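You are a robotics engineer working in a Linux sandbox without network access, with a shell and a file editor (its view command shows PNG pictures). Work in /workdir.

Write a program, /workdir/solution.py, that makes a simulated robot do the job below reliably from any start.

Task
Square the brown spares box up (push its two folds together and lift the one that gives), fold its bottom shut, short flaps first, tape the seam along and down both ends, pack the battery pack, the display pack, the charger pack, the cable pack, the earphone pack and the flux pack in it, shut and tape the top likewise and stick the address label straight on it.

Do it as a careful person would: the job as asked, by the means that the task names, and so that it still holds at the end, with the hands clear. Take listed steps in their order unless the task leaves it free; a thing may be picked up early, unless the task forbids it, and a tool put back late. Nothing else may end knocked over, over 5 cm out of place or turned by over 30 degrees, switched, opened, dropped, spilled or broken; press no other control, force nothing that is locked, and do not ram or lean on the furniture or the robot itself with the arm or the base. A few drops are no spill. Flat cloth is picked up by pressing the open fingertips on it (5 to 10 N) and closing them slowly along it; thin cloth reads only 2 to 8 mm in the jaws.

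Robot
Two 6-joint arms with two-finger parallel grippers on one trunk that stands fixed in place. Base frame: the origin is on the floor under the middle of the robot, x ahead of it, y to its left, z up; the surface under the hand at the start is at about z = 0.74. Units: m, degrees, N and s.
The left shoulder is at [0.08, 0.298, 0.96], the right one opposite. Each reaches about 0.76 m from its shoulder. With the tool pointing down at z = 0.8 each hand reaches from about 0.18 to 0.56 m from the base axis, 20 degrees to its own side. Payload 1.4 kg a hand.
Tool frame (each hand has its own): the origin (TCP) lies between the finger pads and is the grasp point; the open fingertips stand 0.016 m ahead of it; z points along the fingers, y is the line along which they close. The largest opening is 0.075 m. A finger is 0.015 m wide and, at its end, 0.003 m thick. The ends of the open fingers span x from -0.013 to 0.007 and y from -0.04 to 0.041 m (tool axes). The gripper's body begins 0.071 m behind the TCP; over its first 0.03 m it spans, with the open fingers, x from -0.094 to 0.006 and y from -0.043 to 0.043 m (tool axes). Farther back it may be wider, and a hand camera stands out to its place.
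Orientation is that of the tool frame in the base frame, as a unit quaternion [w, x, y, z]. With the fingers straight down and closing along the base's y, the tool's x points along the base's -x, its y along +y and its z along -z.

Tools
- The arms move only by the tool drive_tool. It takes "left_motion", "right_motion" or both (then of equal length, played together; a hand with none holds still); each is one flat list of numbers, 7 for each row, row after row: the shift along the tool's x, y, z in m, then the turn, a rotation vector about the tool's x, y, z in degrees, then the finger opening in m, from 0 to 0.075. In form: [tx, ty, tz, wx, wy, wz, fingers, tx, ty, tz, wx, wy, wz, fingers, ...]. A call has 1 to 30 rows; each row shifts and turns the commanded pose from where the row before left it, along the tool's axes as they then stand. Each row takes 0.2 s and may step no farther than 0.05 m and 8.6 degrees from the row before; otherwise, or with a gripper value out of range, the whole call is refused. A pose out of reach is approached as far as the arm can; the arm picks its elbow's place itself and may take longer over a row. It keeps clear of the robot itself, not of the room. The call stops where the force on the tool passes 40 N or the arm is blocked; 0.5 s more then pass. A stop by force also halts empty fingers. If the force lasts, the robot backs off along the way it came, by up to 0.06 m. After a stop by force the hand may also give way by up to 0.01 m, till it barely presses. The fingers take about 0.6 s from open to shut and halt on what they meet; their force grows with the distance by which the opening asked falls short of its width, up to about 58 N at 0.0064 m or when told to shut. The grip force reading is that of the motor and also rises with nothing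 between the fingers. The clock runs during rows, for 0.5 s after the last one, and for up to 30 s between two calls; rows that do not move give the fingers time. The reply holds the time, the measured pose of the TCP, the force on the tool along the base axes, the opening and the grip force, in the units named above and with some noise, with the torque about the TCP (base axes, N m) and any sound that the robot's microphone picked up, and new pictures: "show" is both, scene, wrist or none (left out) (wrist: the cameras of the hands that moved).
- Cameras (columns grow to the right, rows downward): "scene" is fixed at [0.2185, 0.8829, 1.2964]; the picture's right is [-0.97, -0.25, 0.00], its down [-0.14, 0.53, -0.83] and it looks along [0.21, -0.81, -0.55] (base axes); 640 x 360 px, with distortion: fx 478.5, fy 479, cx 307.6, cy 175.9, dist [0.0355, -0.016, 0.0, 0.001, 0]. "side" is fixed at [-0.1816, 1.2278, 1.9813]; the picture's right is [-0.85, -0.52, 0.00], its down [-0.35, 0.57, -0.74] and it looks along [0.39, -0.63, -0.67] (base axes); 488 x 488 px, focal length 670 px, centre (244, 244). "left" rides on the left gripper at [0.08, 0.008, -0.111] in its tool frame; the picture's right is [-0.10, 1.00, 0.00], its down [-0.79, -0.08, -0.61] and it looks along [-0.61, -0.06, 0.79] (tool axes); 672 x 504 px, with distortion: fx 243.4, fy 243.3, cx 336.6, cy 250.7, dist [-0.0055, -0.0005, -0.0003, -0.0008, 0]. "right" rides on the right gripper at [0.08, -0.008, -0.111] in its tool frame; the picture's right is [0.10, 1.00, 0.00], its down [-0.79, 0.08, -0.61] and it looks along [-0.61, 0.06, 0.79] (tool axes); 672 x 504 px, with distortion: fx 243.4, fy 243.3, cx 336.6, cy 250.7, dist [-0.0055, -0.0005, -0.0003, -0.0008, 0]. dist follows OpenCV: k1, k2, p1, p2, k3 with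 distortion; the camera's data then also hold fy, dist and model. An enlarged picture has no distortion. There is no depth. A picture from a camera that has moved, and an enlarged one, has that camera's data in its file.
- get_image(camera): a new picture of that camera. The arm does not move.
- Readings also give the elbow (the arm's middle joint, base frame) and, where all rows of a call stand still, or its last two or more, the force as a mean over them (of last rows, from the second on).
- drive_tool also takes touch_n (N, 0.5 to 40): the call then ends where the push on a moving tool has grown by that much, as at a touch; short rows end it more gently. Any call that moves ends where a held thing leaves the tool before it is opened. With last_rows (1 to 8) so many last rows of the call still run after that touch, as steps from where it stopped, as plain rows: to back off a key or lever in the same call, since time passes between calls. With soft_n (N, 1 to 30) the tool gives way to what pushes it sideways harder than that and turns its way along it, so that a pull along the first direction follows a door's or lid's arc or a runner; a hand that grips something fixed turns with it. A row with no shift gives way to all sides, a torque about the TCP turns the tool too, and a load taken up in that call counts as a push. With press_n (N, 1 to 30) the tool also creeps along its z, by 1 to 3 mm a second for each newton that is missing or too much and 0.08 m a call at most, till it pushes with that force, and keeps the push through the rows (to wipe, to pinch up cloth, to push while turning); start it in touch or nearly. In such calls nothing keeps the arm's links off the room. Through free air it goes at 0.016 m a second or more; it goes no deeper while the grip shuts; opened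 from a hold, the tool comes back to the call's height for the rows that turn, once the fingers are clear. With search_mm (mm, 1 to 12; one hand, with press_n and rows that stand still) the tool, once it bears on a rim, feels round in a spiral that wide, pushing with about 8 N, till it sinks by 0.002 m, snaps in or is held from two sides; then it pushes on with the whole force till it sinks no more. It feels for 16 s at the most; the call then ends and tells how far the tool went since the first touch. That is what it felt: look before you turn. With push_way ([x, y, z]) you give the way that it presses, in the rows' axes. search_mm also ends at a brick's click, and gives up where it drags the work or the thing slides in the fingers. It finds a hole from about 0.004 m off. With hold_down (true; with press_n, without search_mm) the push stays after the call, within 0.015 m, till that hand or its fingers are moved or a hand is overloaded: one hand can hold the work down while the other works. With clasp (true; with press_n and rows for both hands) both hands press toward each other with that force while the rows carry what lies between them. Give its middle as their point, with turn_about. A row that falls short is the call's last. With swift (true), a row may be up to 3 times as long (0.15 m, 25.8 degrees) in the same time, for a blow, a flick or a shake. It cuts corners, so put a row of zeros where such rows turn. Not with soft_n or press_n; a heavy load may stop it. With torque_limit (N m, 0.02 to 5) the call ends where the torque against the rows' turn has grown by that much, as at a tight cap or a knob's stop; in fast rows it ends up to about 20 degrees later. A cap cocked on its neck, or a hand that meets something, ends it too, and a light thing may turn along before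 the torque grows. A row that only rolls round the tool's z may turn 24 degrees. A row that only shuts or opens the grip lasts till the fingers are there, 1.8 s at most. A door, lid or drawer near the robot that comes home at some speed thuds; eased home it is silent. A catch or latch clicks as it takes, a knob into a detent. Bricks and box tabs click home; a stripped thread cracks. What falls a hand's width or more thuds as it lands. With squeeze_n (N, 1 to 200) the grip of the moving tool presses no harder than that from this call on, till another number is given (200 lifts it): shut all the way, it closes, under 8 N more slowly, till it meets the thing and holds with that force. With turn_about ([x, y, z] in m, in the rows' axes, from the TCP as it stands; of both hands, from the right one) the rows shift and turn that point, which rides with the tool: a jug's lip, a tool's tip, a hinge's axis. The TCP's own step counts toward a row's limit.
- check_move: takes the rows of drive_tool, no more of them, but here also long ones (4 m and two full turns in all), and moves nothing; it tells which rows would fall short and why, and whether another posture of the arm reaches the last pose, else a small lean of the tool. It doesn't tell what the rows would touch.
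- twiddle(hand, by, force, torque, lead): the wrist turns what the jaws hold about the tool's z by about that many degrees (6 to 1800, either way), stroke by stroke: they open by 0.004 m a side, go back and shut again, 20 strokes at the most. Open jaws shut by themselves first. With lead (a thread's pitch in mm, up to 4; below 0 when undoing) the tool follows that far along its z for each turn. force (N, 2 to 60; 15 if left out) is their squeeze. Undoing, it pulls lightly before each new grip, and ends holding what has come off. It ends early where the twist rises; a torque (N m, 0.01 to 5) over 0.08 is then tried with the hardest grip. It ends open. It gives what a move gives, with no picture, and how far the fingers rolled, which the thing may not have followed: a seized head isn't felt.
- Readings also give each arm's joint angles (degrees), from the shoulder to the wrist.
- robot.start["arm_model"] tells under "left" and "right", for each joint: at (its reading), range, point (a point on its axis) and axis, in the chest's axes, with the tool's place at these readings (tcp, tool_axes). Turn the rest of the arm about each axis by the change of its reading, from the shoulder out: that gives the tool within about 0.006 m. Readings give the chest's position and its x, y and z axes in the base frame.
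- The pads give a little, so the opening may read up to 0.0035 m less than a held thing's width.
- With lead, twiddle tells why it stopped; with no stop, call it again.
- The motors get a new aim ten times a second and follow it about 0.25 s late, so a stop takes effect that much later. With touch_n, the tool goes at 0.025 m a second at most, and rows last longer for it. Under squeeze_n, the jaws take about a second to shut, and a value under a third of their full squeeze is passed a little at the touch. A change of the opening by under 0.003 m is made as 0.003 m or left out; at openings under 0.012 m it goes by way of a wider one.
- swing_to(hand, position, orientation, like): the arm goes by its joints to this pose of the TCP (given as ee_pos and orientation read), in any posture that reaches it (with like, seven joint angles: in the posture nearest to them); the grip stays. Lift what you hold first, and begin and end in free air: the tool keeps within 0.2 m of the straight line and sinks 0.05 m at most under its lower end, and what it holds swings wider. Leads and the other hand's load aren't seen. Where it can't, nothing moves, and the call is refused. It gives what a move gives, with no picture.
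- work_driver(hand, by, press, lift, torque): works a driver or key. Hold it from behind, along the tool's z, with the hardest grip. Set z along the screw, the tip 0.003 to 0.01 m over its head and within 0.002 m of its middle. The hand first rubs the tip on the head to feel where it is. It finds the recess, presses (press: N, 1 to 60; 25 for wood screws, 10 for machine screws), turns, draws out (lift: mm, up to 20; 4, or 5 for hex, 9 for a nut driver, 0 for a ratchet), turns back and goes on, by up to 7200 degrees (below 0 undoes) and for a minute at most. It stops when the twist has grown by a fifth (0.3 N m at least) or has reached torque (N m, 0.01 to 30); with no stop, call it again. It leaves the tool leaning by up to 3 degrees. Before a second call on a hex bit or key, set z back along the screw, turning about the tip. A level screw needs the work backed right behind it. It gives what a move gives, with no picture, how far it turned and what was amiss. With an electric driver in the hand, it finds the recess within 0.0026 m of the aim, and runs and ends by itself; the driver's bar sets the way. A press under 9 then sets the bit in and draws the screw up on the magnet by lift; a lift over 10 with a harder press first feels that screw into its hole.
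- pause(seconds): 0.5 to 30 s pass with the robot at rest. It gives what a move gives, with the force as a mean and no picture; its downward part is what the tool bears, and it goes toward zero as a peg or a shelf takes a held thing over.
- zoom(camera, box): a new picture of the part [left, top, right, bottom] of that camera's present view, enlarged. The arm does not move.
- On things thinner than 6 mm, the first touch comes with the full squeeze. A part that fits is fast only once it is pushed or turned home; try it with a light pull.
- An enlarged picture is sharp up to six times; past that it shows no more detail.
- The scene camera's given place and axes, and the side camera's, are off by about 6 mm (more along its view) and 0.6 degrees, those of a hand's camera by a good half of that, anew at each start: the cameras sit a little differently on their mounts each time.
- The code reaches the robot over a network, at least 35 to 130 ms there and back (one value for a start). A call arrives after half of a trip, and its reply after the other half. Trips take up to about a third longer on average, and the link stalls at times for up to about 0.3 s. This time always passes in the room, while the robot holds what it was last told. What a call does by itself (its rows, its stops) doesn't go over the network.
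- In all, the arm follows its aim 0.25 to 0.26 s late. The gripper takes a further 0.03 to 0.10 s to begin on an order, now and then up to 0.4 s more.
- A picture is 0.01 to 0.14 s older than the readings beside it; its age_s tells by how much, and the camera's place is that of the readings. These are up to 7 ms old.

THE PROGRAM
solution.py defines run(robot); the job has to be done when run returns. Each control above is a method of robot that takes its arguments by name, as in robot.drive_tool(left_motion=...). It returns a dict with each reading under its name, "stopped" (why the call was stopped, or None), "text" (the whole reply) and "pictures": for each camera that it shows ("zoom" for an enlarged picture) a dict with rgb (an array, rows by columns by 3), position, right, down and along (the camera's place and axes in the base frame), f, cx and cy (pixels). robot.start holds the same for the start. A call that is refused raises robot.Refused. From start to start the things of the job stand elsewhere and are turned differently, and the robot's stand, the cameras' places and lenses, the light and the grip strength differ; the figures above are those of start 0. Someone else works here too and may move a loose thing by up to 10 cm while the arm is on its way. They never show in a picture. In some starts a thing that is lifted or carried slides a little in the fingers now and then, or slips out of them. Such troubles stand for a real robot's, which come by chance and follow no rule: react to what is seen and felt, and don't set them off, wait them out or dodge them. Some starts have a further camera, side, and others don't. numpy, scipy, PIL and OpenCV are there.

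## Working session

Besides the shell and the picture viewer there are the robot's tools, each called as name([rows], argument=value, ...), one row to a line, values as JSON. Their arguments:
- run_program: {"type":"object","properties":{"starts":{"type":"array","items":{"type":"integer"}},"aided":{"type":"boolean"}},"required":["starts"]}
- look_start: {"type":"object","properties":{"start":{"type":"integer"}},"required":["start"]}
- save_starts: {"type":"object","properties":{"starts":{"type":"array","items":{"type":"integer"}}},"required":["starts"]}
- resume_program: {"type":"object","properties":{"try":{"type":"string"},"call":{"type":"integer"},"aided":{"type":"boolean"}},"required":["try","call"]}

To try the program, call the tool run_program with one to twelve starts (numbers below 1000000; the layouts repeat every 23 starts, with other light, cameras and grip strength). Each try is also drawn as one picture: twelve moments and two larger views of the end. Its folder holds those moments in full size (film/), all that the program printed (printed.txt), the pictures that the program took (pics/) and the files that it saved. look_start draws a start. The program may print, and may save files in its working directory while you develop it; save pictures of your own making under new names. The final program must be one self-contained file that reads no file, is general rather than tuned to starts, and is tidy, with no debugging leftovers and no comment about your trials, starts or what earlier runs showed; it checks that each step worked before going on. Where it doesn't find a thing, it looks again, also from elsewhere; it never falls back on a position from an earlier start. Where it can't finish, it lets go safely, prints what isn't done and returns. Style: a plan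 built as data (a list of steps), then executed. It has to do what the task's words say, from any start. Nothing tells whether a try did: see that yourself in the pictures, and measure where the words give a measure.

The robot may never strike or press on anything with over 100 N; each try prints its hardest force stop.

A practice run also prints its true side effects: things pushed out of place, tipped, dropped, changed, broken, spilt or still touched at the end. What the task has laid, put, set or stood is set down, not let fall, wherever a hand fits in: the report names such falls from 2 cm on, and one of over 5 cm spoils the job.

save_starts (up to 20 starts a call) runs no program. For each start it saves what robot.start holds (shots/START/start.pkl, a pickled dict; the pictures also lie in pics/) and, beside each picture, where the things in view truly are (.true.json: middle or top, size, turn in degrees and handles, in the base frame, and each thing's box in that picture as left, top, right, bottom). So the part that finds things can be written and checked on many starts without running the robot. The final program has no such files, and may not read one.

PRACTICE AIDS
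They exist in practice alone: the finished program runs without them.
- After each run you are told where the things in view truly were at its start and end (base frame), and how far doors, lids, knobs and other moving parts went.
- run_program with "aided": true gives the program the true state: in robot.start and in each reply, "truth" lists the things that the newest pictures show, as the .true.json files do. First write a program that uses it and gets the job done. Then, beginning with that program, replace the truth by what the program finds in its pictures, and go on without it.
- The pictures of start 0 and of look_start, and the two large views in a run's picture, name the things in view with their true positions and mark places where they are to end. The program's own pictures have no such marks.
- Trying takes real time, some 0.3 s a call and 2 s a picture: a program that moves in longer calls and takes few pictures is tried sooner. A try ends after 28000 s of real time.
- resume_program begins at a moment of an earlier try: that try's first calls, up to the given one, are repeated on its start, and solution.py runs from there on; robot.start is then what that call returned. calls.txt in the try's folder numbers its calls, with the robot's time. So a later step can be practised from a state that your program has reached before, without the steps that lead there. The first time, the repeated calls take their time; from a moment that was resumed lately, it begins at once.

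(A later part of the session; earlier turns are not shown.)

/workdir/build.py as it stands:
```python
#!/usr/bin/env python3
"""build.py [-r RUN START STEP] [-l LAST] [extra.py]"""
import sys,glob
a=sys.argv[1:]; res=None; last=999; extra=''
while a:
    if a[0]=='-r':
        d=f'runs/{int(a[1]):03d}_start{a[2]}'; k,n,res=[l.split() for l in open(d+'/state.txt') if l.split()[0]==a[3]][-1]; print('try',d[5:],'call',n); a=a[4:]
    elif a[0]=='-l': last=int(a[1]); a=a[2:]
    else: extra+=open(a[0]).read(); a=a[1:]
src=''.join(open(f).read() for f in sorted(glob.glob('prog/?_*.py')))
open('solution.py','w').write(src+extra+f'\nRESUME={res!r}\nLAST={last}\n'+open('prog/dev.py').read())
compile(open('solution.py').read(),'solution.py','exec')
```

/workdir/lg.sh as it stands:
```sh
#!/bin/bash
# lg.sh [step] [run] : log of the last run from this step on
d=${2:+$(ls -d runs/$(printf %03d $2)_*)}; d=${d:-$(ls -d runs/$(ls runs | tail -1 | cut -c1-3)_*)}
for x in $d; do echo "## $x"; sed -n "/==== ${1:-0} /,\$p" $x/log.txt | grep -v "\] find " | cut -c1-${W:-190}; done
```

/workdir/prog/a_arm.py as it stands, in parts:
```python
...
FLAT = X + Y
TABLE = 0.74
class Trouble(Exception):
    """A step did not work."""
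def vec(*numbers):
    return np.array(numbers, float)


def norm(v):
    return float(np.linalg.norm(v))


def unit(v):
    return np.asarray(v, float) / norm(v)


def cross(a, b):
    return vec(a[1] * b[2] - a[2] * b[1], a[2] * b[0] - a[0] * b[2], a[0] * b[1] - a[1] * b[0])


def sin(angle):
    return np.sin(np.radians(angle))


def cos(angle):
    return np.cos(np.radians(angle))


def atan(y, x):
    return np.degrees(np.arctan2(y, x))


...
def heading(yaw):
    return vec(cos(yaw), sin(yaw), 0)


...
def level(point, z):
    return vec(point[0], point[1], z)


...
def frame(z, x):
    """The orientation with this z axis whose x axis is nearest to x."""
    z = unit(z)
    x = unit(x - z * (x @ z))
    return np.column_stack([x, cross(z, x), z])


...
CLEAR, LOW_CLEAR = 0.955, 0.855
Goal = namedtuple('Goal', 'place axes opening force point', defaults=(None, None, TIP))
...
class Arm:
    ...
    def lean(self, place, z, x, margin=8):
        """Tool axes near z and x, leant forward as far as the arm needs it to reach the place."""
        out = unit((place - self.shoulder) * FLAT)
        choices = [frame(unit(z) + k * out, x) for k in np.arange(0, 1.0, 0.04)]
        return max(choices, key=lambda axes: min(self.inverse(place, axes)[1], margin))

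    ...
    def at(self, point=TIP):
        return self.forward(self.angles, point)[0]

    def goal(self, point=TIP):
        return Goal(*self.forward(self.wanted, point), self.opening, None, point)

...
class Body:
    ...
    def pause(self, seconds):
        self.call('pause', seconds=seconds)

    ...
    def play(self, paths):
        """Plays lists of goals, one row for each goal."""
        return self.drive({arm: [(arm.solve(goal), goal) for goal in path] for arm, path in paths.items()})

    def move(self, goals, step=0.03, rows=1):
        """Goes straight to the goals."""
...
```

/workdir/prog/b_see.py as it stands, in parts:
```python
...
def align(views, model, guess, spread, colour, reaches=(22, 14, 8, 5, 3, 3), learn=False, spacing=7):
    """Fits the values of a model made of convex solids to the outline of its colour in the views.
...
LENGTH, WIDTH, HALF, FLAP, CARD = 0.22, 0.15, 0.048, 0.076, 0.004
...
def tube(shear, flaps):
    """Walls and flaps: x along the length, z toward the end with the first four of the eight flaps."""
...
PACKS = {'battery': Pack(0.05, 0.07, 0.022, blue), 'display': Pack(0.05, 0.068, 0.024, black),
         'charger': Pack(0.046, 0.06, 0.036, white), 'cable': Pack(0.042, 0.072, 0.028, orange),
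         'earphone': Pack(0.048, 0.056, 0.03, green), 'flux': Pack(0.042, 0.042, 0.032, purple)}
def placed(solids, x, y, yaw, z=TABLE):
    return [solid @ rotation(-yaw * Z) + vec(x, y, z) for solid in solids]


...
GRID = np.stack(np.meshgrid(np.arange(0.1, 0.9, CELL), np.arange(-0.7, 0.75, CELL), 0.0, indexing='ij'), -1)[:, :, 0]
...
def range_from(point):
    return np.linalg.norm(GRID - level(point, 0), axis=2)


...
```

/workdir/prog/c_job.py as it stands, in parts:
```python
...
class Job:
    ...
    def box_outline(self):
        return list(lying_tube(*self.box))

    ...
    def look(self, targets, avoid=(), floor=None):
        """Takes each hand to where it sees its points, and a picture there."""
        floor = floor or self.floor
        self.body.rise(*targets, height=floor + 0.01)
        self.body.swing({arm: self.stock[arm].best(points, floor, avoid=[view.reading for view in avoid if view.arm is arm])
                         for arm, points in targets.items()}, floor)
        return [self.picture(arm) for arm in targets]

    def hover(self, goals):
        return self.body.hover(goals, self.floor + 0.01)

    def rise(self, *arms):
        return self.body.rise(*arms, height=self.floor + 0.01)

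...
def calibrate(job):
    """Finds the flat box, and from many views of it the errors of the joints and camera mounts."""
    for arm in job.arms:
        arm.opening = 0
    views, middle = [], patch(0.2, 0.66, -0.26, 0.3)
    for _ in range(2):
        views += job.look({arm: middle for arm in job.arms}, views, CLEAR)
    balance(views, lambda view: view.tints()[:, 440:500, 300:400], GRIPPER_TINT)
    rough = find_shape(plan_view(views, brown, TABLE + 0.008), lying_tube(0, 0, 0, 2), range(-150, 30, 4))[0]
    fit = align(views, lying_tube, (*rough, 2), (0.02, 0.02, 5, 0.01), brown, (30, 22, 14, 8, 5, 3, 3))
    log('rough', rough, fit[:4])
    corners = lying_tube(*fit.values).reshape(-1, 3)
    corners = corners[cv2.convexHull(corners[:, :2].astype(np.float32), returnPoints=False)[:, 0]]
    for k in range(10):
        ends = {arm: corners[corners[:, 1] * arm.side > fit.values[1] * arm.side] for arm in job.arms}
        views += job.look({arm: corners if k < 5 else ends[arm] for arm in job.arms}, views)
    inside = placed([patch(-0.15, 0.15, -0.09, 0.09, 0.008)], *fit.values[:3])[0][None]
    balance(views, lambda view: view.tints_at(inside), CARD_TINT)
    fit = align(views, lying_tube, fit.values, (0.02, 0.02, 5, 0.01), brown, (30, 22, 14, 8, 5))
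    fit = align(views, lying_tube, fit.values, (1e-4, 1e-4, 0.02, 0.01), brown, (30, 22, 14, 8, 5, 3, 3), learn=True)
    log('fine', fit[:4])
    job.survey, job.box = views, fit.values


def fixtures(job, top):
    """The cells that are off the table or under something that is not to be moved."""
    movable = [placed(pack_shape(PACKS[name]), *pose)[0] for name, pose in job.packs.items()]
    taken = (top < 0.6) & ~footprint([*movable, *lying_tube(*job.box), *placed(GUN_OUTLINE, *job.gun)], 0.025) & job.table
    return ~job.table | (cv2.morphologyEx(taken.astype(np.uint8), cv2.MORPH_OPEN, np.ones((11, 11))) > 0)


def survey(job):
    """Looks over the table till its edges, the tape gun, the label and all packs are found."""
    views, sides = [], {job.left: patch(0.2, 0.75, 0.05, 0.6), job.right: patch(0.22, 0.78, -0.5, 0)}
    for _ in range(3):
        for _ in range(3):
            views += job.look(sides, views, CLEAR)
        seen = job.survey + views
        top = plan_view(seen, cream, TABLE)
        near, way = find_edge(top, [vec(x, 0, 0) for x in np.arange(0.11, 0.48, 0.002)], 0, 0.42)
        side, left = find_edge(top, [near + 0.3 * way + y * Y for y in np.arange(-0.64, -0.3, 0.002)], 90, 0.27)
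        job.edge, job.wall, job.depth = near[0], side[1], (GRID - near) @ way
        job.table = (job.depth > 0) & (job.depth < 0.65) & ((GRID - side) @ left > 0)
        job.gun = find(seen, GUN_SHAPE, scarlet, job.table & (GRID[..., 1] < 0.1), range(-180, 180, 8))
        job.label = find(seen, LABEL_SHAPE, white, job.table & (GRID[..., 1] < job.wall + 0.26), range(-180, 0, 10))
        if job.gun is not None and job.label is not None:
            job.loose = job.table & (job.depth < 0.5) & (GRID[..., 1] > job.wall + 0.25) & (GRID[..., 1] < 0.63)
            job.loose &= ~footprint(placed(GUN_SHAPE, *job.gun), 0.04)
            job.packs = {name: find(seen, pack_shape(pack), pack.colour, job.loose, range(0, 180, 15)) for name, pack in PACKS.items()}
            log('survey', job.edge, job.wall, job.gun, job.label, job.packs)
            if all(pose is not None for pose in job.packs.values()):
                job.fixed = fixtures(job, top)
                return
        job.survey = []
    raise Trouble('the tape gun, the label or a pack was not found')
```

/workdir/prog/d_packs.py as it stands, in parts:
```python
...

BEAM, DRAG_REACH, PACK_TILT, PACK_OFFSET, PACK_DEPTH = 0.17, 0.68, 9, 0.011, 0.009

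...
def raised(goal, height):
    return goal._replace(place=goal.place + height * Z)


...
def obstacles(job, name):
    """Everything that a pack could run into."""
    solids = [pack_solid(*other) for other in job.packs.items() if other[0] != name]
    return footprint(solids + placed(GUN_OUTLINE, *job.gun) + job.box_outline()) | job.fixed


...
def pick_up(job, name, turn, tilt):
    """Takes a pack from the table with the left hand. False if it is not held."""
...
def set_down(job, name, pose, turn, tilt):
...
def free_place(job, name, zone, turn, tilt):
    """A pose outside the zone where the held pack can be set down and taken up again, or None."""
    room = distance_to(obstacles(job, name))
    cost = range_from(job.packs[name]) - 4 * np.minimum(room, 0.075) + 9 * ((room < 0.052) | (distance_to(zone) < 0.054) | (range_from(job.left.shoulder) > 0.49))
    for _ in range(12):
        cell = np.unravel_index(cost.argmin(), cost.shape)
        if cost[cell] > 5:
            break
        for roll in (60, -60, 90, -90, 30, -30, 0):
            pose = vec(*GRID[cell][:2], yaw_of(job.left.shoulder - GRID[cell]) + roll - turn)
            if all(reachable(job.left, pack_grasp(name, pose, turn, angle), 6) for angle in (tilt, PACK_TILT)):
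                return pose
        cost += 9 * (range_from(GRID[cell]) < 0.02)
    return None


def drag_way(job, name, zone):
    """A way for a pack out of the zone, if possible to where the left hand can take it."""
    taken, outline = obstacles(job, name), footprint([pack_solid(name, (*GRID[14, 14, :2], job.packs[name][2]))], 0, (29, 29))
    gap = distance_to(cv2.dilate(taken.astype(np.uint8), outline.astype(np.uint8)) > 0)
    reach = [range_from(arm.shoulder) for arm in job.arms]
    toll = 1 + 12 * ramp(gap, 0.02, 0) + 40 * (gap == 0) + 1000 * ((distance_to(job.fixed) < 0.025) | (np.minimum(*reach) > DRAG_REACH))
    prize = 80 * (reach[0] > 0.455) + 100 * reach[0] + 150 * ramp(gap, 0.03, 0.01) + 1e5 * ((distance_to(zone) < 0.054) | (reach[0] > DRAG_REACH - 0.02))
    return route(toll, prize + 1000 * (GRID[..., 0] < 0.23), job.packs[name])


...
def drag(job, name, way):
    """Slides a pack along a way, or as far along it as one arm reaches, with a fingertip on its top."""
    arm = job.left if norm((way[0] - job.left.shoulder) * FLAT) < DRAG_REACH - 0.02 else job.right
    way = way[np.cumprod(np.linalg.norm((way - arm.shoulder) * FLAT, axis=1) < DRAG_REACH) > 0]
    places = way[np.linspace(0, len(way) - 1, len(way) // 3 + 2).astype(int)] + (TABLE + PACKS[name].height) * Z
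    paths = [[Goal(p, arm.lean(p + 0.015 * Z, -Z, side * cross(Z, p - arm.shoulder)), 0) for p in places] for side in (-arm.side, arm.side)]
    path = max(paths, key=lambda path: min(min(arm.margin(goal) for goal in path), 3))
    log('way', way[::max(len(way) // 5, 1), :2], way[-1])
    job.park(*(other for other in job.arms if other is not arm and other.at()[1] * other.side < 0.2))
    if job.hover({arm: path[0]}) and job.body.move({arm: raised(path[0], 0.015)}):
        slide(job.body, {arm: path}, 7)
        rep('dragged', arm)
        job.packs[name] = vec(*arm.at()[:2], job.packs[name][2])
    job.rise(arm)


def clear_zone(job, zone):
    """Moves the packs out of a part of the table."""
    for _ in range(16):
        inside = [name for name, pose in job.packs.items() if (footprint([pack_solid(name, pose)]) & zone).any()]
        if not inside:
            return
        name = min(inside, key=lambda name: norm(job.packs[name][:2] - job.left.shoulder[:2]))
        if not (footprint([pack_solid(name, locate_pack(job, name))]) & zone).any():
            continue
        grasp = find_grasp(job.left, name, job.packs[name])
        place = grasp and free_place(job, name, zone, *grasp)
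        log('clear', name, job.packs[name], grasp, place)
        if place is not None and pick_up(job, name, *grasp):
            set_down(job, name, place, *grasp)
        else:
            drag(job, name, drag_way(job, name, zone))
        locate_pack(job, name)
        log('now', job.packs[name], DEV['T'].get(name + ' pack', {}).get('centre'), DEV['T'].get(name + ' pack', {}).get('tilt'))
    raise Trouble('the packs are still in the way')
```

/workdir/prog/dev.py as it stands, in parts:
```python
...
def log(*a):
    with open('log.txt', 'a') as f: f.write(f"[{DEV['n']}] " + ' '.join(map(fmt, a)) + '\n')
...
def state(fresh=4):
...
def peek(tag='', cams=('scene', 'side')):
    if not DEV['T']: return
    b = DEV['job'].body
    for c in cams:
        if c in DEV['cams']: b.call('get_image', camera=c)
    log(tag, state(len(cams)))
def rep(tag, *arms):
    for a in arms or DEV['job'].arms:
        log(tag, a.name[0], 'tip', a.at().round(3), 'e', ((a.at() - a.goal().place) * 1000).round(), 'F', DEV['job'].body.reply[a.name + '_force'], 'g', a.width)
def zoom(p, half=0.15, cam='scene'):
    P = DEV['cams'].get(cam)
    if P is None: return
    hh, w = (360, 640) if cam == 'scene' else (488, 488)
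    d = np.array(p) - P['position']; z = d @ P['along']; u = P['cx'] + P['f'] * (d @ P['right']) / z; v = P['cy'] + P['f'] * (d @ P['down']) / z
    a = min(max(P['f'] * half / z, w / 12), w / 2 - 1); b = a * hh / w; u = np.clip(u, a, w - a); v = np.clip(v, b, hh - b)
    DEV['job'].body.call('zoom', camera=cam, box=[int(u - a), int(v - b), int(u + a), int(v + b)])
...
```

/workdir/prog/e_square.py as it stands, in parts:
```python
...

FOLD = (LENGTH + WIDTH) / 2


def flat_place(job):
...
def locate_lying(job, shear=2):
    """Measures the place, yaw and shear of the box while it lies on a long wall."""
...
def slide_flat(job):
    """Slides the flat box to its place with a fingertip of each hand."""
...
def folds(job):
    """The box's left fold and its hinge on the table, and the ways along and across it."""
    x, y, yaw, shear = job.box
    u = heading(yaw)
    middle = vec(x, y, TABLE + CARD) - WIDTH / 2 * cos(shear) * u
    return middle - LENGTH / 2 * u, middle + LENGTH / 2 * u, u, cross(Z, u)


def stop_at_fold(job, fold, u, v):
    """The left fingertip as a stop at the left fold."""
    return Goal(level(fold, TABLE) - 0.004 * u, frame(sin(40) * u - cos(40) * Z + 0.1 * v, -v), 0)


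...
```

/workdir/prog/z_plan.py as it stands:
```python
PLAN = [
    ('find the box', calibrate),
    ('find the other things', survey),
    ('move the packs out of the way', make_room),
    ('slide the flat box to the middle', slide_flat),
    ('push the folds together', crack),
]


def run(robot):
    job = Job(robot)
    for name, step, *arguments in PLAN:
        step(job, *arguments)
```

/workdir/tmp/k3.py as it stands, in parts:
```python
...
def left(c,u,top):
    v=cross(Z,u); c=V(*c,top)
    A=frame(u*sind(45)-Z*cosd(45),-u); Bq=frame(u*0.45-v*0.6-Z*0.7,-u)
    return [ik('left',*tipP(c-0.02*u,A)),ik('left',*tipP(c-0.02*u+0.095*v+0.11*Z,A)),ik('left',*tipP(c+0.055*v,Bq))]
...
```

```bash
cd /workdir && ./lg.sh 2
```

```text
## runs/064_start22
[51] ==== 2 move the packs out of the way  clock 88
[55] clear charger [0.5322 0.1783 170.4] (-90 9) [0.48 0.284 327.6]
[58] pick l tip [0.535 0.189 0.77] e [1 -0 3] F (-0.3 0.1 1.8) g 0.0678
[70] now [0.4806 0.2799 147.8] (0.49 0.278 0.758) 0
[74] clear cable [0.6093 0.2302 93.5] (90 -15) [0.448 0.384 -197.6]
[77] pick l tip [0.6 0.228 0.77] e [1 -2 11] F (-0.7 0.3 4.5) g 0.0645
[79] way [[0.608 0.232] [0.624 0.248] [0.64 0.248] [0.656 0.248] [0.672 0.26] [0.688 0.276]] [0.696 0.284 0]
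[85] dragged l tip [0.672 0.287 0.742] e [1 -1 0] F (7 0.5 0.1) g 0
[90] now [0.5569 0.248 97.06] (0.565 0.245 0.754) 0
[94] clear cable [0.556 0.2482 97.07] (90 -3) [0.448 0.384 -197.6]
[97] pick l tip [0.545 0.247 0.761] e [0 0 2] F (1 0.7 2.3) g 0.0637
[109] now [0.4474 0.3936 163] (0.458 0.39 0.754) 0
[113] clear flux [0.6326 0.06284 86.67] None None
[113] way [[0.632 0.064] [0.676 0.108] [0.68 0.152] [0.68 0.196] [0.68 0.24] [0.68 0.284]] [0.68 0.284 0]
[118] dragged l tip [0.681 0.287 0.778] e [-2 -5 5] F (-9.9 -0.8 1.9) g 0
[123] now [0.6823 0.2909 107.6] (0.69 0.285 0.756) 0
[127] clear earphone [0.6273 -0.1402 51.19] None None
[127] way [[0.628 -0.14] [0.652 -0.12] [0.668 -0.096] [0.668 -0.072] [0.668 -0.048] [0.668 -0.024]] [0.668 -0.024 0]
[132] dragged r tip [0.666 -0.018 0.772] e [6 0 4] F (8.7 2.7 -0.2) g 0
[137] now [0.6601 -0.01807 60.96] (0.668 -0.02 0.755) 0
[141] clear earphone [0.6608 -0.01978 60.83] None None
[141] way [[0.66 -0.02] [0.664 -0.016]] [0.664 -0.016 0]
[147] dragged r tip [0.667 -0.013 0.772] e [4 2 4] F (4 1.2 -1.2) g 0
[152] now [0.6686 -0.01399 61.02] (0.676 -0.016 0.755) 0
[156] clear earphone [0.6693 -0.01502 60.71] None None
[156] Traceback (most recent call last):
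  File "solution.py", line 1236, in go
    try: out = step(job, *a)
               ~~~~^^^^^^^^^
  File "solution.py", line 1016, in make_room
    clear_zone(job, work_zone(job))
    ~~~~~~~~~~^^^^^^^^^^^^^^^^^^^^^
  File "solution.py", line 987, in clear_zone
    drag(job, name, drag_way(job, name, zone))
    ~~~~^^^^^^^^^^^^^^^^^^^^^^^^^^^^^^^^^^^^^^
  File "solution.py", line 960, in drag
    places = way[np.linspace(0, len(way) - 1, len(way) // 3 + 2).astype(int)] + (TABLE + PACKS[name].height) * Z
             ~~~^^^^^^^^^^^^^^^^^^^^^^^^^^^^^^^^^^^^^^^^^^^^^^^^^^^^^^^^^^^^^
IndexError: index 0 is out of bounds for axis 0 with size 0
```

```bash
cd /workdir && python3 - <<'E'
s=open('/workdir/prog/d_packs.py').read()
s=s.replace("0.17, 0.68, 9,","0.17, 0.65, 9,")
s=s.replace("cost = range_from(job.packs[name]) - 4 * np.minimum(room, 0.075) + 9 *","cost = np.abs(GRID[..., 0] - 0.3) - 0.3 * GRID[..., 1] - 6 * np.minimum(room, 0.07) + 9 *")
s=s.replace("(reach[0] > DRAG_REACH - 0.02))","(reach[0] > DRAG_REACH))")
s=s.replace('''    arm = job.left if norm((way[0] - job.left.shoulder) * FLAT) < DRAG_REACH - 0.02 else job.right
    way = way[np.cumprod(np.linalg.norm((way - arm.shoulder) * FLAT, axis=1) < DRAG_REACH) > 0]
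''','''    parts = {arm: way[np.cumprod(np.linalg.norm((way - arm.shoulder) * FLAT, axis=1) < DRAG_REACH + 0.035) > 0] for arm in job.arms}
    arm = max(parts, key=lambda arm: len(parts[arm]))
    way = parts[arm]
    if len(way) < 2:
        raise Trouble(f'the {name} pack is out of reach')
''')
s=s.replace('''    for _ in range(16):
        inside''','''    misses = dict.fromkeys(PACKS, 0)
    for _ in range(20):
        inside''')
s=s.replace('''        if place is not None and pick_up(job, name, *grasp):
            set_down(job, name, place, *grasp)
        else:
            drag(job, name, drag_way(job, name, zone))
''','''        if place is None or misses[name] % 3 == 2:
            drag(job, name, drag_way(job, name, zone))
        elif pick_up(job, name, *grasp):
            set_down(job, name, place, *grasp)
        misses[name] += 1
''')
open('/workdir/prog/d_packs.py','w').write(s)
E
./build.py -r 62 22 2
```

```text
try 062_start22 call 51
```

resume_program(try="062_start22", call=51, aided=true)

```text
start 22: the program ran to its end; ended at 156 s after 34 calls; force stops 0; side effects: none; picture: runs/065_start22/film.png
truly, at the start (base frame, m): brown spares box middle [0.46, 0.005, 0.742], turned -90.0 degrees; battery pack middle [0.604, 0.322, 0.751], turned 67.0 degrees; brown spares box inside top [0.418, 0.005, 0.818], turned -90.0 degrees; display pack middle [0.375, 0.304, 0.752], turned 9.0 degrees; charger pack middle [0.541, 0.175, 0.758], turned -10.0 degrees; cable pack middle [0.619, 0.228, 0.754], turned -87.0 degrees; earphone pack middle [0.63, -0.141, 0.755], turned 52.0 degrees; flux pack middle [0.638, 0.062, 0.756], turned -4.0 degrees; address label middle [0.595, -0.497, 0.815], turned -90.0 degrees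; brown spares box back bottom flap middle [0.374, -0.145, 0.751], turned to 0.0 degrees (shut 90.0, open 0.0); brown spares box front bottom flap middle [0.374, 0.005, 0.742], turned to 0.0 degrees (shut 90.0, open 0.0); brown spares box back wall middle [0.46, -0.145, 0.751], turned to 178.0 degrees (shut 90.0, open 0.0); brown spares box left bottom flap middle [0.378, 0.04, 0.748], turned to 0.0 degrees (shut 90.0, open 0.0); brown spares box left wall middle [0.46, 0.04, 0.748], turned to 2.0 degrees (shut 90.0, open 0.0); brown spares box back top flap middle [0.546, -0.145, 0.751], turned to 0.0 degrees (shut 90.0, open 0.0); brown spares box front top flap middle [0.546, 0.005, 0.742], turned to 0.0 degrees (shut 90.0, open 0.0)
truly, at the end (base frame, m): brown spares box middle [0.46, 0.005, 0.742], turned -90.0 degrees; battery pack middle [0.604, 0.322, 0.751], turned 67.0 degrees; brown spares box inside top [0.418, 0.005, 0.818], turned -90.0 degrees; display pack middle [0.375, 0.304, 0.752], turned 9.0 degrees; charger pack middle [0.357, 0.704, 0.758], turned -124.0 degrees; cable pack middle [0.619, 0.228, 0.754], turned -87.0 degrees; earphone pack middle [0.63, -0.141, 0.755], turned 52.0 degrees; flux pack middle [0.638, 0.062, 0.756], turned -4.0 degrees; address label middle [0.595, -0.497, 0.815], turned -90.0 degrees; brown spares box back bottom flap middle [0.374, -0.145, 0.751], turned to 0.0 degrees (shut 90.0, open 0.0); brown spares box back wall middle [0.46, -0.145, 0.751], turned to 178.0 degrees (shut 90.0, open 0.0); brown spares box back top flap middle [0.546, -0.145, 0.751], turned to 0.0 degrees (shut 90.0, open 0.0); brown spares box front bottom flap middle [0.374, 0.005, 0.742], turned to 0.0 degrees (shut 90.0, open 0.0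); brown spares box left bottom flap middle [0.378, 0.04, 0.748], turned to 0.0 degrees (shut 90.0, open 0.0); red tape gun middle [0.483, -0.349, 0.769], turned 2.0 degrees; brown spares box left wall middle [0.46, 0.04, 0.748], turned to 2.0 degrees (shut 90.0, open 0.0)
truly, parts that move: brown spares box back bottom flap turns from 90 (shut) to 0 (open) degrees: 0 at the start, 0 to 0 on the way, 0 at the end; brown spares box front bottom flap turns from 90 (shut) to 0 (open) degrees: 0 at the start, 0 to 0 on the way, 0 at the end; brown spares box back wall turns from 90 (shut) to 0 (open) degrees: 178 at the start, 178 to 178 on the way, 178 at the end; brown spares box left bottom flap turns from 90 (shut) to 0 (open) degrees: 0 at the start, 0 to 0 on the way, 0 at the end; brown spares box left wall turns from 90 (shut) to 0 (open) degrees: 2 at the start, 2 to 2 on the way, 2 at the end; brown spares box back top flap turns from 90 (shut) to 0 (open) degrees: 0 at the start, 0 to 0 on the way, 0 at the end; brown spares box front top flap turns from 90 (shut) to 0 (open) degrees: 0 at the start, 0 to 0 on the way, 0 at the end; brown spares box left top flap turns from 90 (shut) to 0 (open) degrees: 0 at the start, 0 to 0 on the way, 0 at the end
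TROUBLE it is not where it was
```

```bash
cd /workdir && ./lg.sh 2
```

```text
## runs/065_start22
[51] ==== 2 move the packs out of the way  clock 88
[55] clear charger [0.5325 0.1783 170.4] (-90 9) [0.344 0.708 56.19]
[58] pick l tip [0.537 0.188 0.771] e [2 -1 4] F (0.5 -0.4 1.9) g 0.0678
[83] TROUBLE it is not where it was
[85]  T: c= front=[0.46, 0.005, 0.742] yaw=-90.0 tilt=0 th=[2.0] 
```

```bash
cd /workdir && python3 - <<'E'
s=open('/workdir/prog/c_job.py').read()
s=s.replace("& (GRID[..., 1] < 0.63)","& (GRID[..., 1] < 0.66)")
s=s.replace("    return ~job.table | (cv2","    return ~job.table | (GRID[..., 1] > 0.6) | (cv2")
open('/workdir/prog/c_job.py','w').write(s)
s=open('/workdir/prog/d_packs.py').read()
s=s.replace("+ job.box_outline()) | job.fixed","+ job.box_outline()) | job.fixed | (GRID[..., 1] > 0.6)")
open('/workdir/prog/d_packs.py','w').write(s)
E
./build.py -r 62 22 2
```

```text
try 062_start22 call 51
```

resume_program(try="062_start22", call=51, aided=true)

```text
start 22: the program ran to its end; ended at 327 s after 159 calls; force stops 0; side effects: none; picture: runs/066_start22/film.png
truly, at the start (base frame, m): brown spares box middle [0.46, 0.005, 0.742], turned -90.0 degrees; battery pack middle [0.604, 0.322, 0.751], turned 67.0 degrees; brown spares box inside top [0.418, 0.005, 0.818], turned -90.0 degrees; display pack middle [0.375, 0.304, 0.752], turned 9.0 degrees; charger pack middle [0.541, 0.175, 0.758], turned -10.0 degrees; cable pack middle [0.619, 0.228, 0.754], turned -87.0 degrees; earphone pack middle [0.63, -0.141, 0.755], turned 52.0 degrees; flux pack middle [0.638, 0.062, 0.756], turned -4.0 degrees; address label middle [0.595, -0.497, 0.815], turned -90.0 degrees; brown spares box back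 bottom flap middle [0.374, -0.145, 0.751], turned to 0.0 degrees (shut 90.0, open 0.0); brown spares box front bottom flap middle [0.374, 0.005, 0.742], turned to 0.0 degrees (shut 90.0, open 0.0); brown spares box back wall middle [0.46, -0.145, 0.751], turned to 178.0 degrees (shut 90.0, open 0.0); brown spares box left bottom flap middle [0.378, 0.04, 0.748], turned to 0.0 degrees (shut 90.0, open 0.0); brown spares box left wall middle [0.46, 0.04, 0.748], turned to 2.0 degrees (shut 90.0, open 0.0); brown spares box back top flap middle [0.546, -0.145, 0.751], turned to 0.0 degrees (shut 90.0, open 0.0); brown spares box front top flap middle [0.546, 0.005, 0.742], turned to 0.0 degrees (shut 90.0, open 0.0)
truly, at the end (base frame, m): brown spares box middle [0.389, 0.064, 0.742], turned -83.0 degrees; battery pack middle [0.604, 0.322, 0.751], turned 67.0 degrees; brown spares box inside top [0.348, 0.059, 0.818], turned -83.0 degrees; display pack middle [0.375, 0.304, 0.752], turned 9.0 degrees; charger pack middle [0.355, 0.52, 0.758], turned -170.0 degrees; cable pack middle [0.357, 0.427, 0.754], turned -5.0 degrees; earphone pack middle [0.692, 0.288, 0.755], turned 88.0 degrees; flux pack middle [0.514, 0.287, 0.756], turned 16.0 degrees; address label middle [0.595, -0.497, 0.815], turned -90.0 degrees; brown spares box back bottom flap middle [0.315, -0.045, 0.857], turned to 0.0 degrees (shut 90.0, open 0.0); brown spares box back wall middle [0.401, -0.035, 0.857], turned to 131.9 degrees (shut 90.0, open 0.0); brown spares box left bottom flap middle [0.301, 0.116, 0.801], turned to 0.0 degrees (shut 90.0, open 0.0); brown spares box left wall middle [0.382, 0.125, 0.801], turned to 48.1 degrees (shut 90.0, open 0.0); brown spares box back top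 flap middle [0.487, -0.025, 0.857], turned to 0.0 degrees (shut 90.0, open 0.0); brown spares box right bottom flap middle [0.326, -0.106, 0.798], turned to -0.0 degrees (shut 90.0, open 0.0); brown spares box left top flap middle [0.464, 0.135, 0.801], turned to 0.0 degrees (shut 90.0, open 0.0)
truly, parts that move: brown spares box back bottom flap turns from 90 (shut) to 0 (open) degrees: 0 at the start, 0 to 0 on the way, 0 at the end; brown spares box front bottom flap turns from 90 (shut) to 0 (open) degrees: 0 at the start, 0 to 0 on the way, 0 at the end; brown spares box back wall turns from 90 (shut) to 0 (open) degrees: 178 at the start, 77.7 to 178 on the way, 131.9 at the end; brown spares box left bottom flap turns from 90 (shut) to 0 (open) degrees: 0 at the start, 0 to 0 on the way, 0 at the end; brown spares box left wall turns from 90 (shut) to 0 (open) degrees: 2 at the start, 2 to 102.3 on the way, 48.1 at the end; brown spares box back top flap turns from 90 (shut) to 0 (open) degrees: 0 at the start, 0 to 0 on the way, 0 at the end; brown spares box front top flap turns from 90 (shut) to 0 (open) degrees: 0 at the start, 0 to 0 on the way, 0 at the end; brown spares box left top flap turns from 90 (shut) to 0 (open) degrees: 0 at the start, 0 to 0 on the way, 0 at the end
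```

```bash
cd /workdir && sed -i 's/ | job.fixed | (GRID\[..., 1\] > 0.6)/ | job.fixed/' prog/d_packs.py; ./lg.sh 2
```

```text
## runs/066_start22
[51] ==== 2 move the packs out of the way  clock 88
[55] clear charger [0.5322 0.1783 170.4] (-90 9) [0.348 0.528 9.377]
[58] pick l tip [0.536 0.188 0.771] e [2 -1 4] F (0 -0.4 1.9) g 0.0678
[65] TEXT (stopped in row 2 (left hand): the held thing left the tool; the commanded pose is now the measured one)
[72] now [0.3442 0.5234 9.88] (0.355 0.52 0.758) 0
[76] clear cable [0.6092 0.2293 93.52] (90 -15) [0.348 0.42 -186.7]
[79] pick l tip [0.6 0.227 0.769] e [2 -2 10] F (2 -1.6 6.1) g 0.064
[85] now [0.561 0.2436 91.58] (0.57 0.243 0.754) 0
[89] clear cable [0.5602 0.2454 91.82] (90 -3) [0.348 0.42 -186.7]
[92] pick l tip [0.553 0.246 0.762] e [4 1 3] F (0.6 -0.9 1.7) g 0.064
[104] now [0.3453 0.4281 -4.744] (0.357 0.427 0.754) 0
[108] clear flux [0.6326 0.06321 86.63] None None
[108] way [[0.632 0.064] [0.612 0.108] [0.608 0.152] [0.564 0.196] [0.52 0.24] [0.5 0.284]] [0.5 0.284 0]
[115] dragged l tip [0.495 0.285 0.77] e [0 -2 2] F (5.3 0.1 1.1) g 0
[120] now [0.5049 0.2899 106.3] (0.514 0.287 0.756) 0
[124] clear earphone [0.6269 -0.1401 51.33] None None
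[124] way [[0.628 -0.14] [0.632 -0.112] [0.632 -0.08] [0.632 -0.048] [0.636 -0.016] [0.652 0.016]] [0.652 0.016 0]
[129] dragged r tip [0.652 0.022 0.772] e [4 -0 3] F (8 3.1 -0.1) g 0
[134] now [0.6465 0.02344 64.8] (0.655 0.02 0.755) 0
[138] clear earphone [0.6471 0.02049 64.42] None None
[138] way [[0.648 0.02] [0.668 0.072] [0.668 0.124] [0.68 0.176] [0.684 0.228] [0.684 0.28]] [0.684 0.284 0]
[144] dragged l tip [0.689 0.284 0.776] e [0 -4 6] F (-10.3 -1.5 0.8) g 0
[149] now [0.6847 0.292 88.56] (0.692 0.288 0.755) 0
[149] done T: c= front=[0.46, 0.005, 0.742] yaw=-90.0 tilt=0 th=[2.0]  cpu 4.095
[149] ==== 3 slide the flat box to the middle  clock 267.3
[152] lying [0.4506 -0.06906 -89.5 2.408] 0.8852 239 T: c= front=[0.46, 0.005, 0.742] yaw=-90.0 tilt=0 th=[2.0] 
[161] lying [0.3889 -0.01286 -84.19 1.804] 0.8566 227 T: c= front=[0.391, 0.059, 0.742] yaw=-85.0 tilt=0 th=[2.0] 
[161] done T: c= front=[0.391, 0.059, 0.742] yaw=-85.0 tilt=0 th=[2.0]  cpu 0.6324
[161] ==== 4 push the folds together  clock 288.6
[164] ground [-0.0008927 -0.002494]
[167] touch l tip [0.368 0.175 0.739] e [-1 -0 -0] F (-4.1 4.6 7.1) g 0
[167] touch r tip [0.409 -0.193 0.741] e [0 9 1] F (2.1 -4.7 0.6) g 0
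[169] F12 3.6 r tip [0.407 -0.19 0.768] e [-2 12 -3] F (1.6 -8.8 -2.5) g 0
[171]  T: c= front=[0.389, 0.065, 0.749] yaw=-84.0 tilt=4 th=[2.0] 
[172] F16 5.6 r tip [0.405 -0.189 0.768] e [-3 13 -2] F (3.1 -12 -0.8) g 0
[174]  T: c= front=[0.389, 0.065, 0.749] yaw=-84.0 tilt=4 th=[2.0] 
[175] F20 7.9 r tip [0.405 -0.188 0.768] e [-3 14 -2] F (3.5 -14.6 -1.2) g 0
[177]  T: c= front=[0.389, 0.065, 0.749] yaw=-84.0 tilt=4 th=[2.0] 
[178] arc 11.94 0.1398 1.209 0.002062
[180]  T: c= front=[0.39, 0.065, 0.742] yaw=-84.0 tilt=0 th=[24.6] 
[181] arc 24.99 0.1369 0.7508 0.001642
[183]  T: c= front=[0.39, 0.065, 0.742] yaw=-84.0 tilt=0 th=[38.2] 
[184] arc 38.43 0.1411 0.2356 0.002001
[186]  T: c= front=[0.389, 0.065, 0.742] yaw=-83.0 tilt=0 th=[52.7] 
[187] arc 53.04 0.1429 -0.4561 0.002008
[189]  T: c= front=[0.39, 0.064, 0.742] yaw=-83.0 tilt=0 th=[70.1] 
[190] arc 69.61 0.1442 -1.442 0.001099
[192]  T: c= front=[0.39, 0.064, 0.743] yaw=-83.0 tilt=1 th=[86.9] 
[193] arc 85.65 0.145 -2 5.271e-05
[195]  T: c= front=[0.39, 0.064, 0.744] yaw=-83.0 tilt=1 th=[102.2] 
[206]  T: c= front=[0.389, 0.064, 0.742] yaw=-83.0 tilt=0 th=[48.1] 
[210] lying [0.3857 0.01526 -82.98 48.49] 0.9317 232 T: c= front=[0.389, 0.064, 0.742] yaw=-83.0 tilt=0 th=[48.1] 
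[210] done T: c= front=[0.389, 0.064, 0.742] yaw=-83.0 tilt=0 th=[48.1]  cpu 1.431
```

```bash
cd /workdir && python3 - <<'E'
s=open('/workdir/prog/e_square.py').read()
i=s.index("def stop_at_fold")
s=s[:i]+'''def stop_at_fold(fold, u, v):
    """The left fingertip as a stop at the left fold."""
    return Goal(level(fold, TABLE) - 0.004 * u, frame(sin(42) * u - cos(42) * Z + 0.1 * v, -v), 0)


def shifted(goal, by, **changes):
    return goal._replace(place=goal.place + by, **changes)


def touch_down(job, goals):
    """Brings fingertips down on the table, and tells how high it is to each of them."""
    job.hover(goals)
    job.body.move({arm: raised(goal, 0.015) for arm, goal in goals.items()})
    job.body.move({arm: raised(goal, -0.004) for arm, goal in goals.items()}, 0.005)
    return [np.clip(arm.at()[2] - TABLE, -0.005, 0.005) for arm in goals]


def crack(job):
    """Pushes the two folds together and lifts the right one as it gives, till the end walls are upright."""
    body, left, right = job.body, job.left, job.right
    fold, hinge, u, v = folds(job)
    stop, push = stop_at_fold(fold, u, v), Goal(level(hinge, TABLE) + (WIDTH + 0.005) * u, frame(0.08 * v - Z, -v), 0)
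    ground = touch_down(job, {left: shifted(stop, -0.014 * u), right: shifted(push, 0.014 * u)})
    stop, push = raised(stop, ground[0]), raised(push, ground[1] + 0.003)
    body.move({left: shifted(stop, 0.002 * Z - 0.014 * u), right: shifted(push, 0.001 * Z + 0.014 * u)}, rows=2)
    body.move({left: raised(stop, 0.001), right: push}, 0.005)

    def squeeze(angle, force, rows=2):
        place = hinge + (WIDTH + 0.003) * (cos(angle) * u + sin(angle) * Z) + (ground[1] - 0.004) * Z
        way = unit(place - stop.place)
        return body.move({left: stop._replace(force=force * (way @ u) * u - (4 + 0.3 * force) * Z),
                          right: push._replace(place=place, force=0.4 * Z - force * way)}, rows=rows)

    squeeze(1, 6)
    squeeze(12, 6, 4)
    span = norm(right.at() - left.at())
    for force in (12, 16, 19, 22, 25, 28, 31, 31):
        squeeze(np.interp(force, (12, 22), (14, 22)), force, 3)
        rep(f'F{force} {(span - norm(right.at() - left.at())) * 1000:.1f}', right); peek()
        if norm(right.at() - left.at()) < span - 0.002 - 0.00056 * force:
            break
    extra, angle = 0, 12
    for _ in range(16):
        reach = right.at() - (left.at() - stop.place) @ u * u - hinge
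        last, angle = angle, atan(reach[2] + 0.004, reach @ u)
        if angle > 92 or angle < 10:
            break
        extra = np.clip(extra + 0.15 * (10 - (angle - last)), -3, 8)
        squeeze(angle + 10, np.interp(angle, (14, 25, 60, 95), (force, 0.6 * force, 6, 5)) + extra)
        log('arc', angle, norm(reach), extra)
    body.pause(3)
    for back in np.arange(angle - 10, 35, -12):
        squeeze(back, np.interp(back, (30, 60, 90), (-6, 0, 2)))
    body.move({left: shifted(stop, 0.004 * Z - 0.01 * u), right: push._replace(place=right.at() + 0.03 * u)})
    body.move({left: shifted(stop, 0.05 * Z - 0.04 * u)})
    job.rise(left, right)
    job.box[:2] += (WIDTH / 2 * (cos(45) - 1) * u)[:2]
    job.box[3] = 45


def overbend(job, most):
    """Takes the raised fold between two fingers and bends the walls past square, since they spring back."""
    body, left, right = job.body, job.left, job.right
    fold, hinge, u, v = folds(job)

    def notch(angle, force=0, slope=None, off=0):
        tilt = np.interp(angle, (0, 90, 145), (45, 40, 22))
        corner = hinge + WIDTH * (cos(angle) * u + sin(angle) * Z) + 0.0035 * (u + Z)
        upper = corner - 0.033 * (cos(tilt) + sin(tilt) / np.tan(np.radians(max(angle, 90 - tilt)))) * u
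        place, way = upper + 0.0165 * (cos(tilt) * u - sin(tilt) * Z), unit(corner - fold)
        way = way if slope is None else cos(slope) * u + sin(slope) * Z
        return Goal(place + off * way, right.lean(place, 0.15 * v - cos(tilt) * Z - sin(tilt) * u, -v), 0.03, -force * way)

    stop, start = stop_at_fold(fold, u, v), job.box[3]
    job.hover({right: notch(start, off=0.05)})
    stop = raised(stop, touch_down(job, {left: shifted(stop, -0.014 * u)})[0])
    body.move({left: shifted(stop, 0.002 * Z - 0.014 * u), right: notch(start, off=0.04)}, rows=2)
    body.move({left: raised(stop, 0.001), right: notch(start, off=0.012)}, 0.008)
    body.move({left: stop._replace(force=-5 * Z), right: notch(start, 2)}, 0.006)
    rep('nest'); peek()
    angles = np.arange(start, 108, 4)
    body.play({left: [stop._replace(force=3 * u - 7 * Z)] * len(angles), right: [notch(angle, 4.5) for angle in angles]})
    rep('108'); peek()
    body.move({right: notch(108, 7, 62)}, rows=2)
    body.move({left: shifted(stop, 0.003 * Z - 0.005 * u)})
    body.move({left: shifted(stop, 0.1 * Z - 0.15 * u)}, 0.025)
    rep('free'); peek()
    body.play({right: [notch(angle, 6, 62) for angle in np.linspace(108, most, 12)]})
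    rep('most', right); peek()
    zoom(hinge, 0.3)
    body.pause(9)
    peek()
    body.play({right: [notch(angle, np.interp(angle, (90, most), (0, 4)), 62) for angle in np.linspace(most, 88, 12)]
               + [notch(88, off=off) for off in (0.02, 0.04)]})
    job.rise(left, right)
    job.box[:2] += (WIDTH / 2 * (cos(90) - cos(start)) * u)[:2]
    job.box[3] = 90


def square_up(job):
    most = 140
    for _ in range(6):
        if job.box[3] < 25:
            job.floor = LOW_CLEAR
            slide_flat(job)
            job.floor = 0.92
            crack(job)
        else:
            overbend(job, most)
            most += 4
        if locate_lying(job, job.box[3])[3] > 84:
            return
    raise Trouble('the box does not stay square')


def clasp(job, middle, yaw, gap=0.0, force=0.0):
    """Goals for the two shut hands against the end walls."""
    u, goals = heading(yaw), {}
    for arm in job.arms:
        inward = arm.side * u
        place = middle - (LENGTH / 2 + CARD + gap) * inward
        goals[arm] = Goal(place, arm.lean(place, 0.68 * inward - 0.7 * Z + 0.22 * cross(Z, u), cross(u, Z)), 0, force * inward)
    return goals


def take_between(job, middle, yaw, force):
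    job.hover(clasp(job, middle, yaw, 0.035))
    job.body.move(clasp(job, middle, yaw, 0.014))
    job.body.move(clasp(job, middle, yaw), 0.005)
    job.body.move(clasp(job, middle, yaw, 0, force), rows=3)


def let_go(job, middle, yaw):
    job.body.move(clasp(job, middle, yaw, 0.004), rows=2)
    job.body.move(clasp(job, middle, yaw, 0.035), 0.012)
    job.rise(*job.arms)


def stand_up(job):
    """Lifts the open box between two fingertips, off its middle, so that it swings bottom up."""
    x, y, yaw, _ = job.box
    pivot = vec(x, y, TABLE + CARD + WIDTH / 2) - 0.033 * heading(yaw + 90)
    take_between(job, pivot, yaw, 4)
    rep('clasp')
    job.body.move(clasp(job, pivot + 0.12 * Z, yaw, 0, 4), 0.01)
    peek('up')
    middle = vec(max(0.41, job.edge + 0.13), 0.02, STILTS + 0.033)
    job.body.move(clasp(job, middle + 0.035 * Z, -80, 0, 3), 0.012)
    peek('over')
    job.body.move(clasp(job, middle - 0.003 * Z, -80, 0, 3), 0.008)
    peek('down')
    job.floor = 1.0
    let_go(job, middle, -80)
    peek()
    job.box, job.middle, job.flaps = vec(*middle[:2], -80, 90), STILTS, np.zeros(8)
    locate_box(job)


def locate_box(job):
    """Measures the place, yaw and shear of the box while it stands."""
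    views = []
    model = lambda x, y, yaw, shear: placed(tube(shear, job.flaps), x, y, yaw, job.middle)
    for attempt in range(3):
        corners = np.concatenate(model(*job.box))[::7]
        for _ in range(2):
            views += job.look({arm: corners for arm in job.arms}, views)
        fit = align(views, model, job.box, (0.02, 0.02, 8, 8), brown, (40, 30, 22, 14, 8, 5, 3, 3))
        log('standing', fit.values, fit.share, fit.count, state(2))
        if fit.share > 0.6:
            job.box = fit.values
            return job.box
    raise Trouble('the box is not to be seen')
'''
s=s.replace("FOLD = (LENGTH + WIDTH) / 2\n","FOLD = (LENGTH + WIDTH) / 2\nSTILTS, UPRIGHT = TABLE + FLAP + HALF, TABLE + CARD / 2 + HALF\n")
open('/workdir/prog/e_square.py','w').write(s)
s=open('/workdir/prog/z_plan.py').read()
s=s.replace("    ('slide the flat box to the middle', slide_flat),\n    ('push the folds together', crack),\n","    ('square the box up', square_up),\n    ('stand it bottom up', stand_up),\n")
open('/workdir/prog/z_plan.py','w').write(s)
E
sed -i 's/^    job.survey, job.box = views, fit.values/    job.survey, job.box = views, fit.values/' prog/c_job.py; ./build.py -r 66 22 3
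```

```text
try 066_start22 call 149
```

resume_program(try="066_start22", call=149, aided=true)

```text
start 22: the program ran to its end; ended at 396 s after 102 calls; force stops 0; side effects: none; picture: runs/067_start22/film.png
truly, at the start (base frame, m): brown spares box middle [0.46, 0.005, 0.742], turned -90.0 degrees; battery pack middle [0.604, 0.322, 0.751], turned 67.0 degrees; brown spares box inside top [0.418, 0.005, 0.818], turned -90.0 degrees; display pack middle [0.375, 0.304, 0.752], turned 9.0 degrees; charger pack middle [0.541, 0.175, 0.758], turned -10.0 degrees; cable pack middle [0.619, 0.228, 0.754], turned -87.0 degrees; earphone pack middle [0.63, -0.141, 0.755], turned 52.0 degrees; flux pack middle [0.638, 0.062, 0.756], turned -4.0 degrees; address label middle [0.595, -0.497, 0.815], turned -90.0 degrees; brown spares box back bottom flap middle [0.374, -0.145, 0.751], turned to 0.0 degrees (shut 90.0, open 0.0); brown spares box front bottom flap middle [0.374, 0.005, 0.742], turned to 0.0 degrees (shut 90.0, open 0.0); brown spares box back wall middle [0.46, -0.145, 0.751], turned to 178.0 degrees (shut 90.0, open 0.0); brown spares box left bottom flap middle [0.378, 0.04, 0.748], turned to 0.0 degrees (shut 90.0, open 0.0); brown spares box left wall middle [0.46, 0.04, 0.748], turned to 2.0 degrees (shut 90.0, open 0.0); brown spares box back top flap middle [0.546, -0.145, 0.751], turned to 0.0 degrees (shut 90.0, open 0.0); brown spares box front top flap middle [0.546, 0.005, 0.742], turned to 0.0 degrees (shut 90.0, open 0.0)
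truly, at the end (base frame, m): brown spares box middle [0.336, 0.004, 0.864], turned -81.0 degrees; battery pack middle [0.604, 0.322, 0.751], turned 67.0 degrees; brown spares box inside top [0.411, 0.017, 0.906], turned -81.0 degrees; display pack middle [0.375, 0.304, 0.752], turned 9.0 degrees; charger pack middle [0.362, 0.522, 0.758], turned -170.0 degrees; cable pack middle [0.357, 0.429, 0.754], turned -5.0 degrees; earphone pack middle [0.69, 0.291, 0.755], turned 89.0 degrees; flux pack middle [0.513, 0.288, 0.756], turned 17.0 degrees; address label middle [0.595, -0.497, 0.815], turned -90.0 degrees; brown spares box left bottom flap middle [0.393, 0.128, 0.946], turned to 0.0 degrees (shut 90.0, open 0.0); brown spares box front bottom flap middle [0.336, 0.004, 0.95], turned to 0.2 degrees (shut 90.0, open 0.0); brown spares box right bottom flap middle [0.43, -0.093, 0.946], turned to -0.0 degrees (shut 90.0, open 0.0); brown spares box back bottom flap middle [0.487, 0.031, 0.95], turned to 0.0 degrees (shut 90.0, open 0.0); brown spares box left wall middle [0.393, 0.128, 0.864], turned to 90.3 degrees (shut 90.0, open 0.0); brown spares box right wall middle [0.43, -0.093, 0.864], turned to 90.3 degrees (shut 90.0, open 0.0); brown spares box back wall middle [0.487, 0.031, 0.864], turned to 89.7 degrees (shut 90.0, open 0.0)
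truly, parts that move: brown spares box back bottom flap turns from 90 (shut) to 0 (open) degrees: 0 at the start, 0 to 0 on the way, 0 at the end; brown spares box front bottom flap turns from 90 (shut) to 0 (open) degrees: 0 at the start, 0 to 0.2 on the way, 0.2 at the end; brown spares box back wall turns from 90 (shut) to 0 (open) degrees: 178 at the start, 45 to 178 on the way, 89.7 at the end; brown spares box left bottom flap turns from 90 (shut) to 0 (open) degrees: 0 at the start, 0 to 0 on the way, 0 at the end; brown spares box left wall turns from 90 (shut) to 0 (open) degrees: 2 at the start, 2 to 135 on the way, 90.3 at the end; brown spares box back top flap turns from 90 (shut) to 0 (open) degrees: 0 at the start, 0 to 0 on the way, 0 at the end; brown spares box front top flap turns from 90 (shut) to 0 (open) degrees: 0 at the start, 0 to 0.1 on the way, 0.1 at the end; brown spares box left top flap turns from 90 (shut) to 0 (open) degrees: 0 at the start, 0 to 0 on the way, 0 at the end
```

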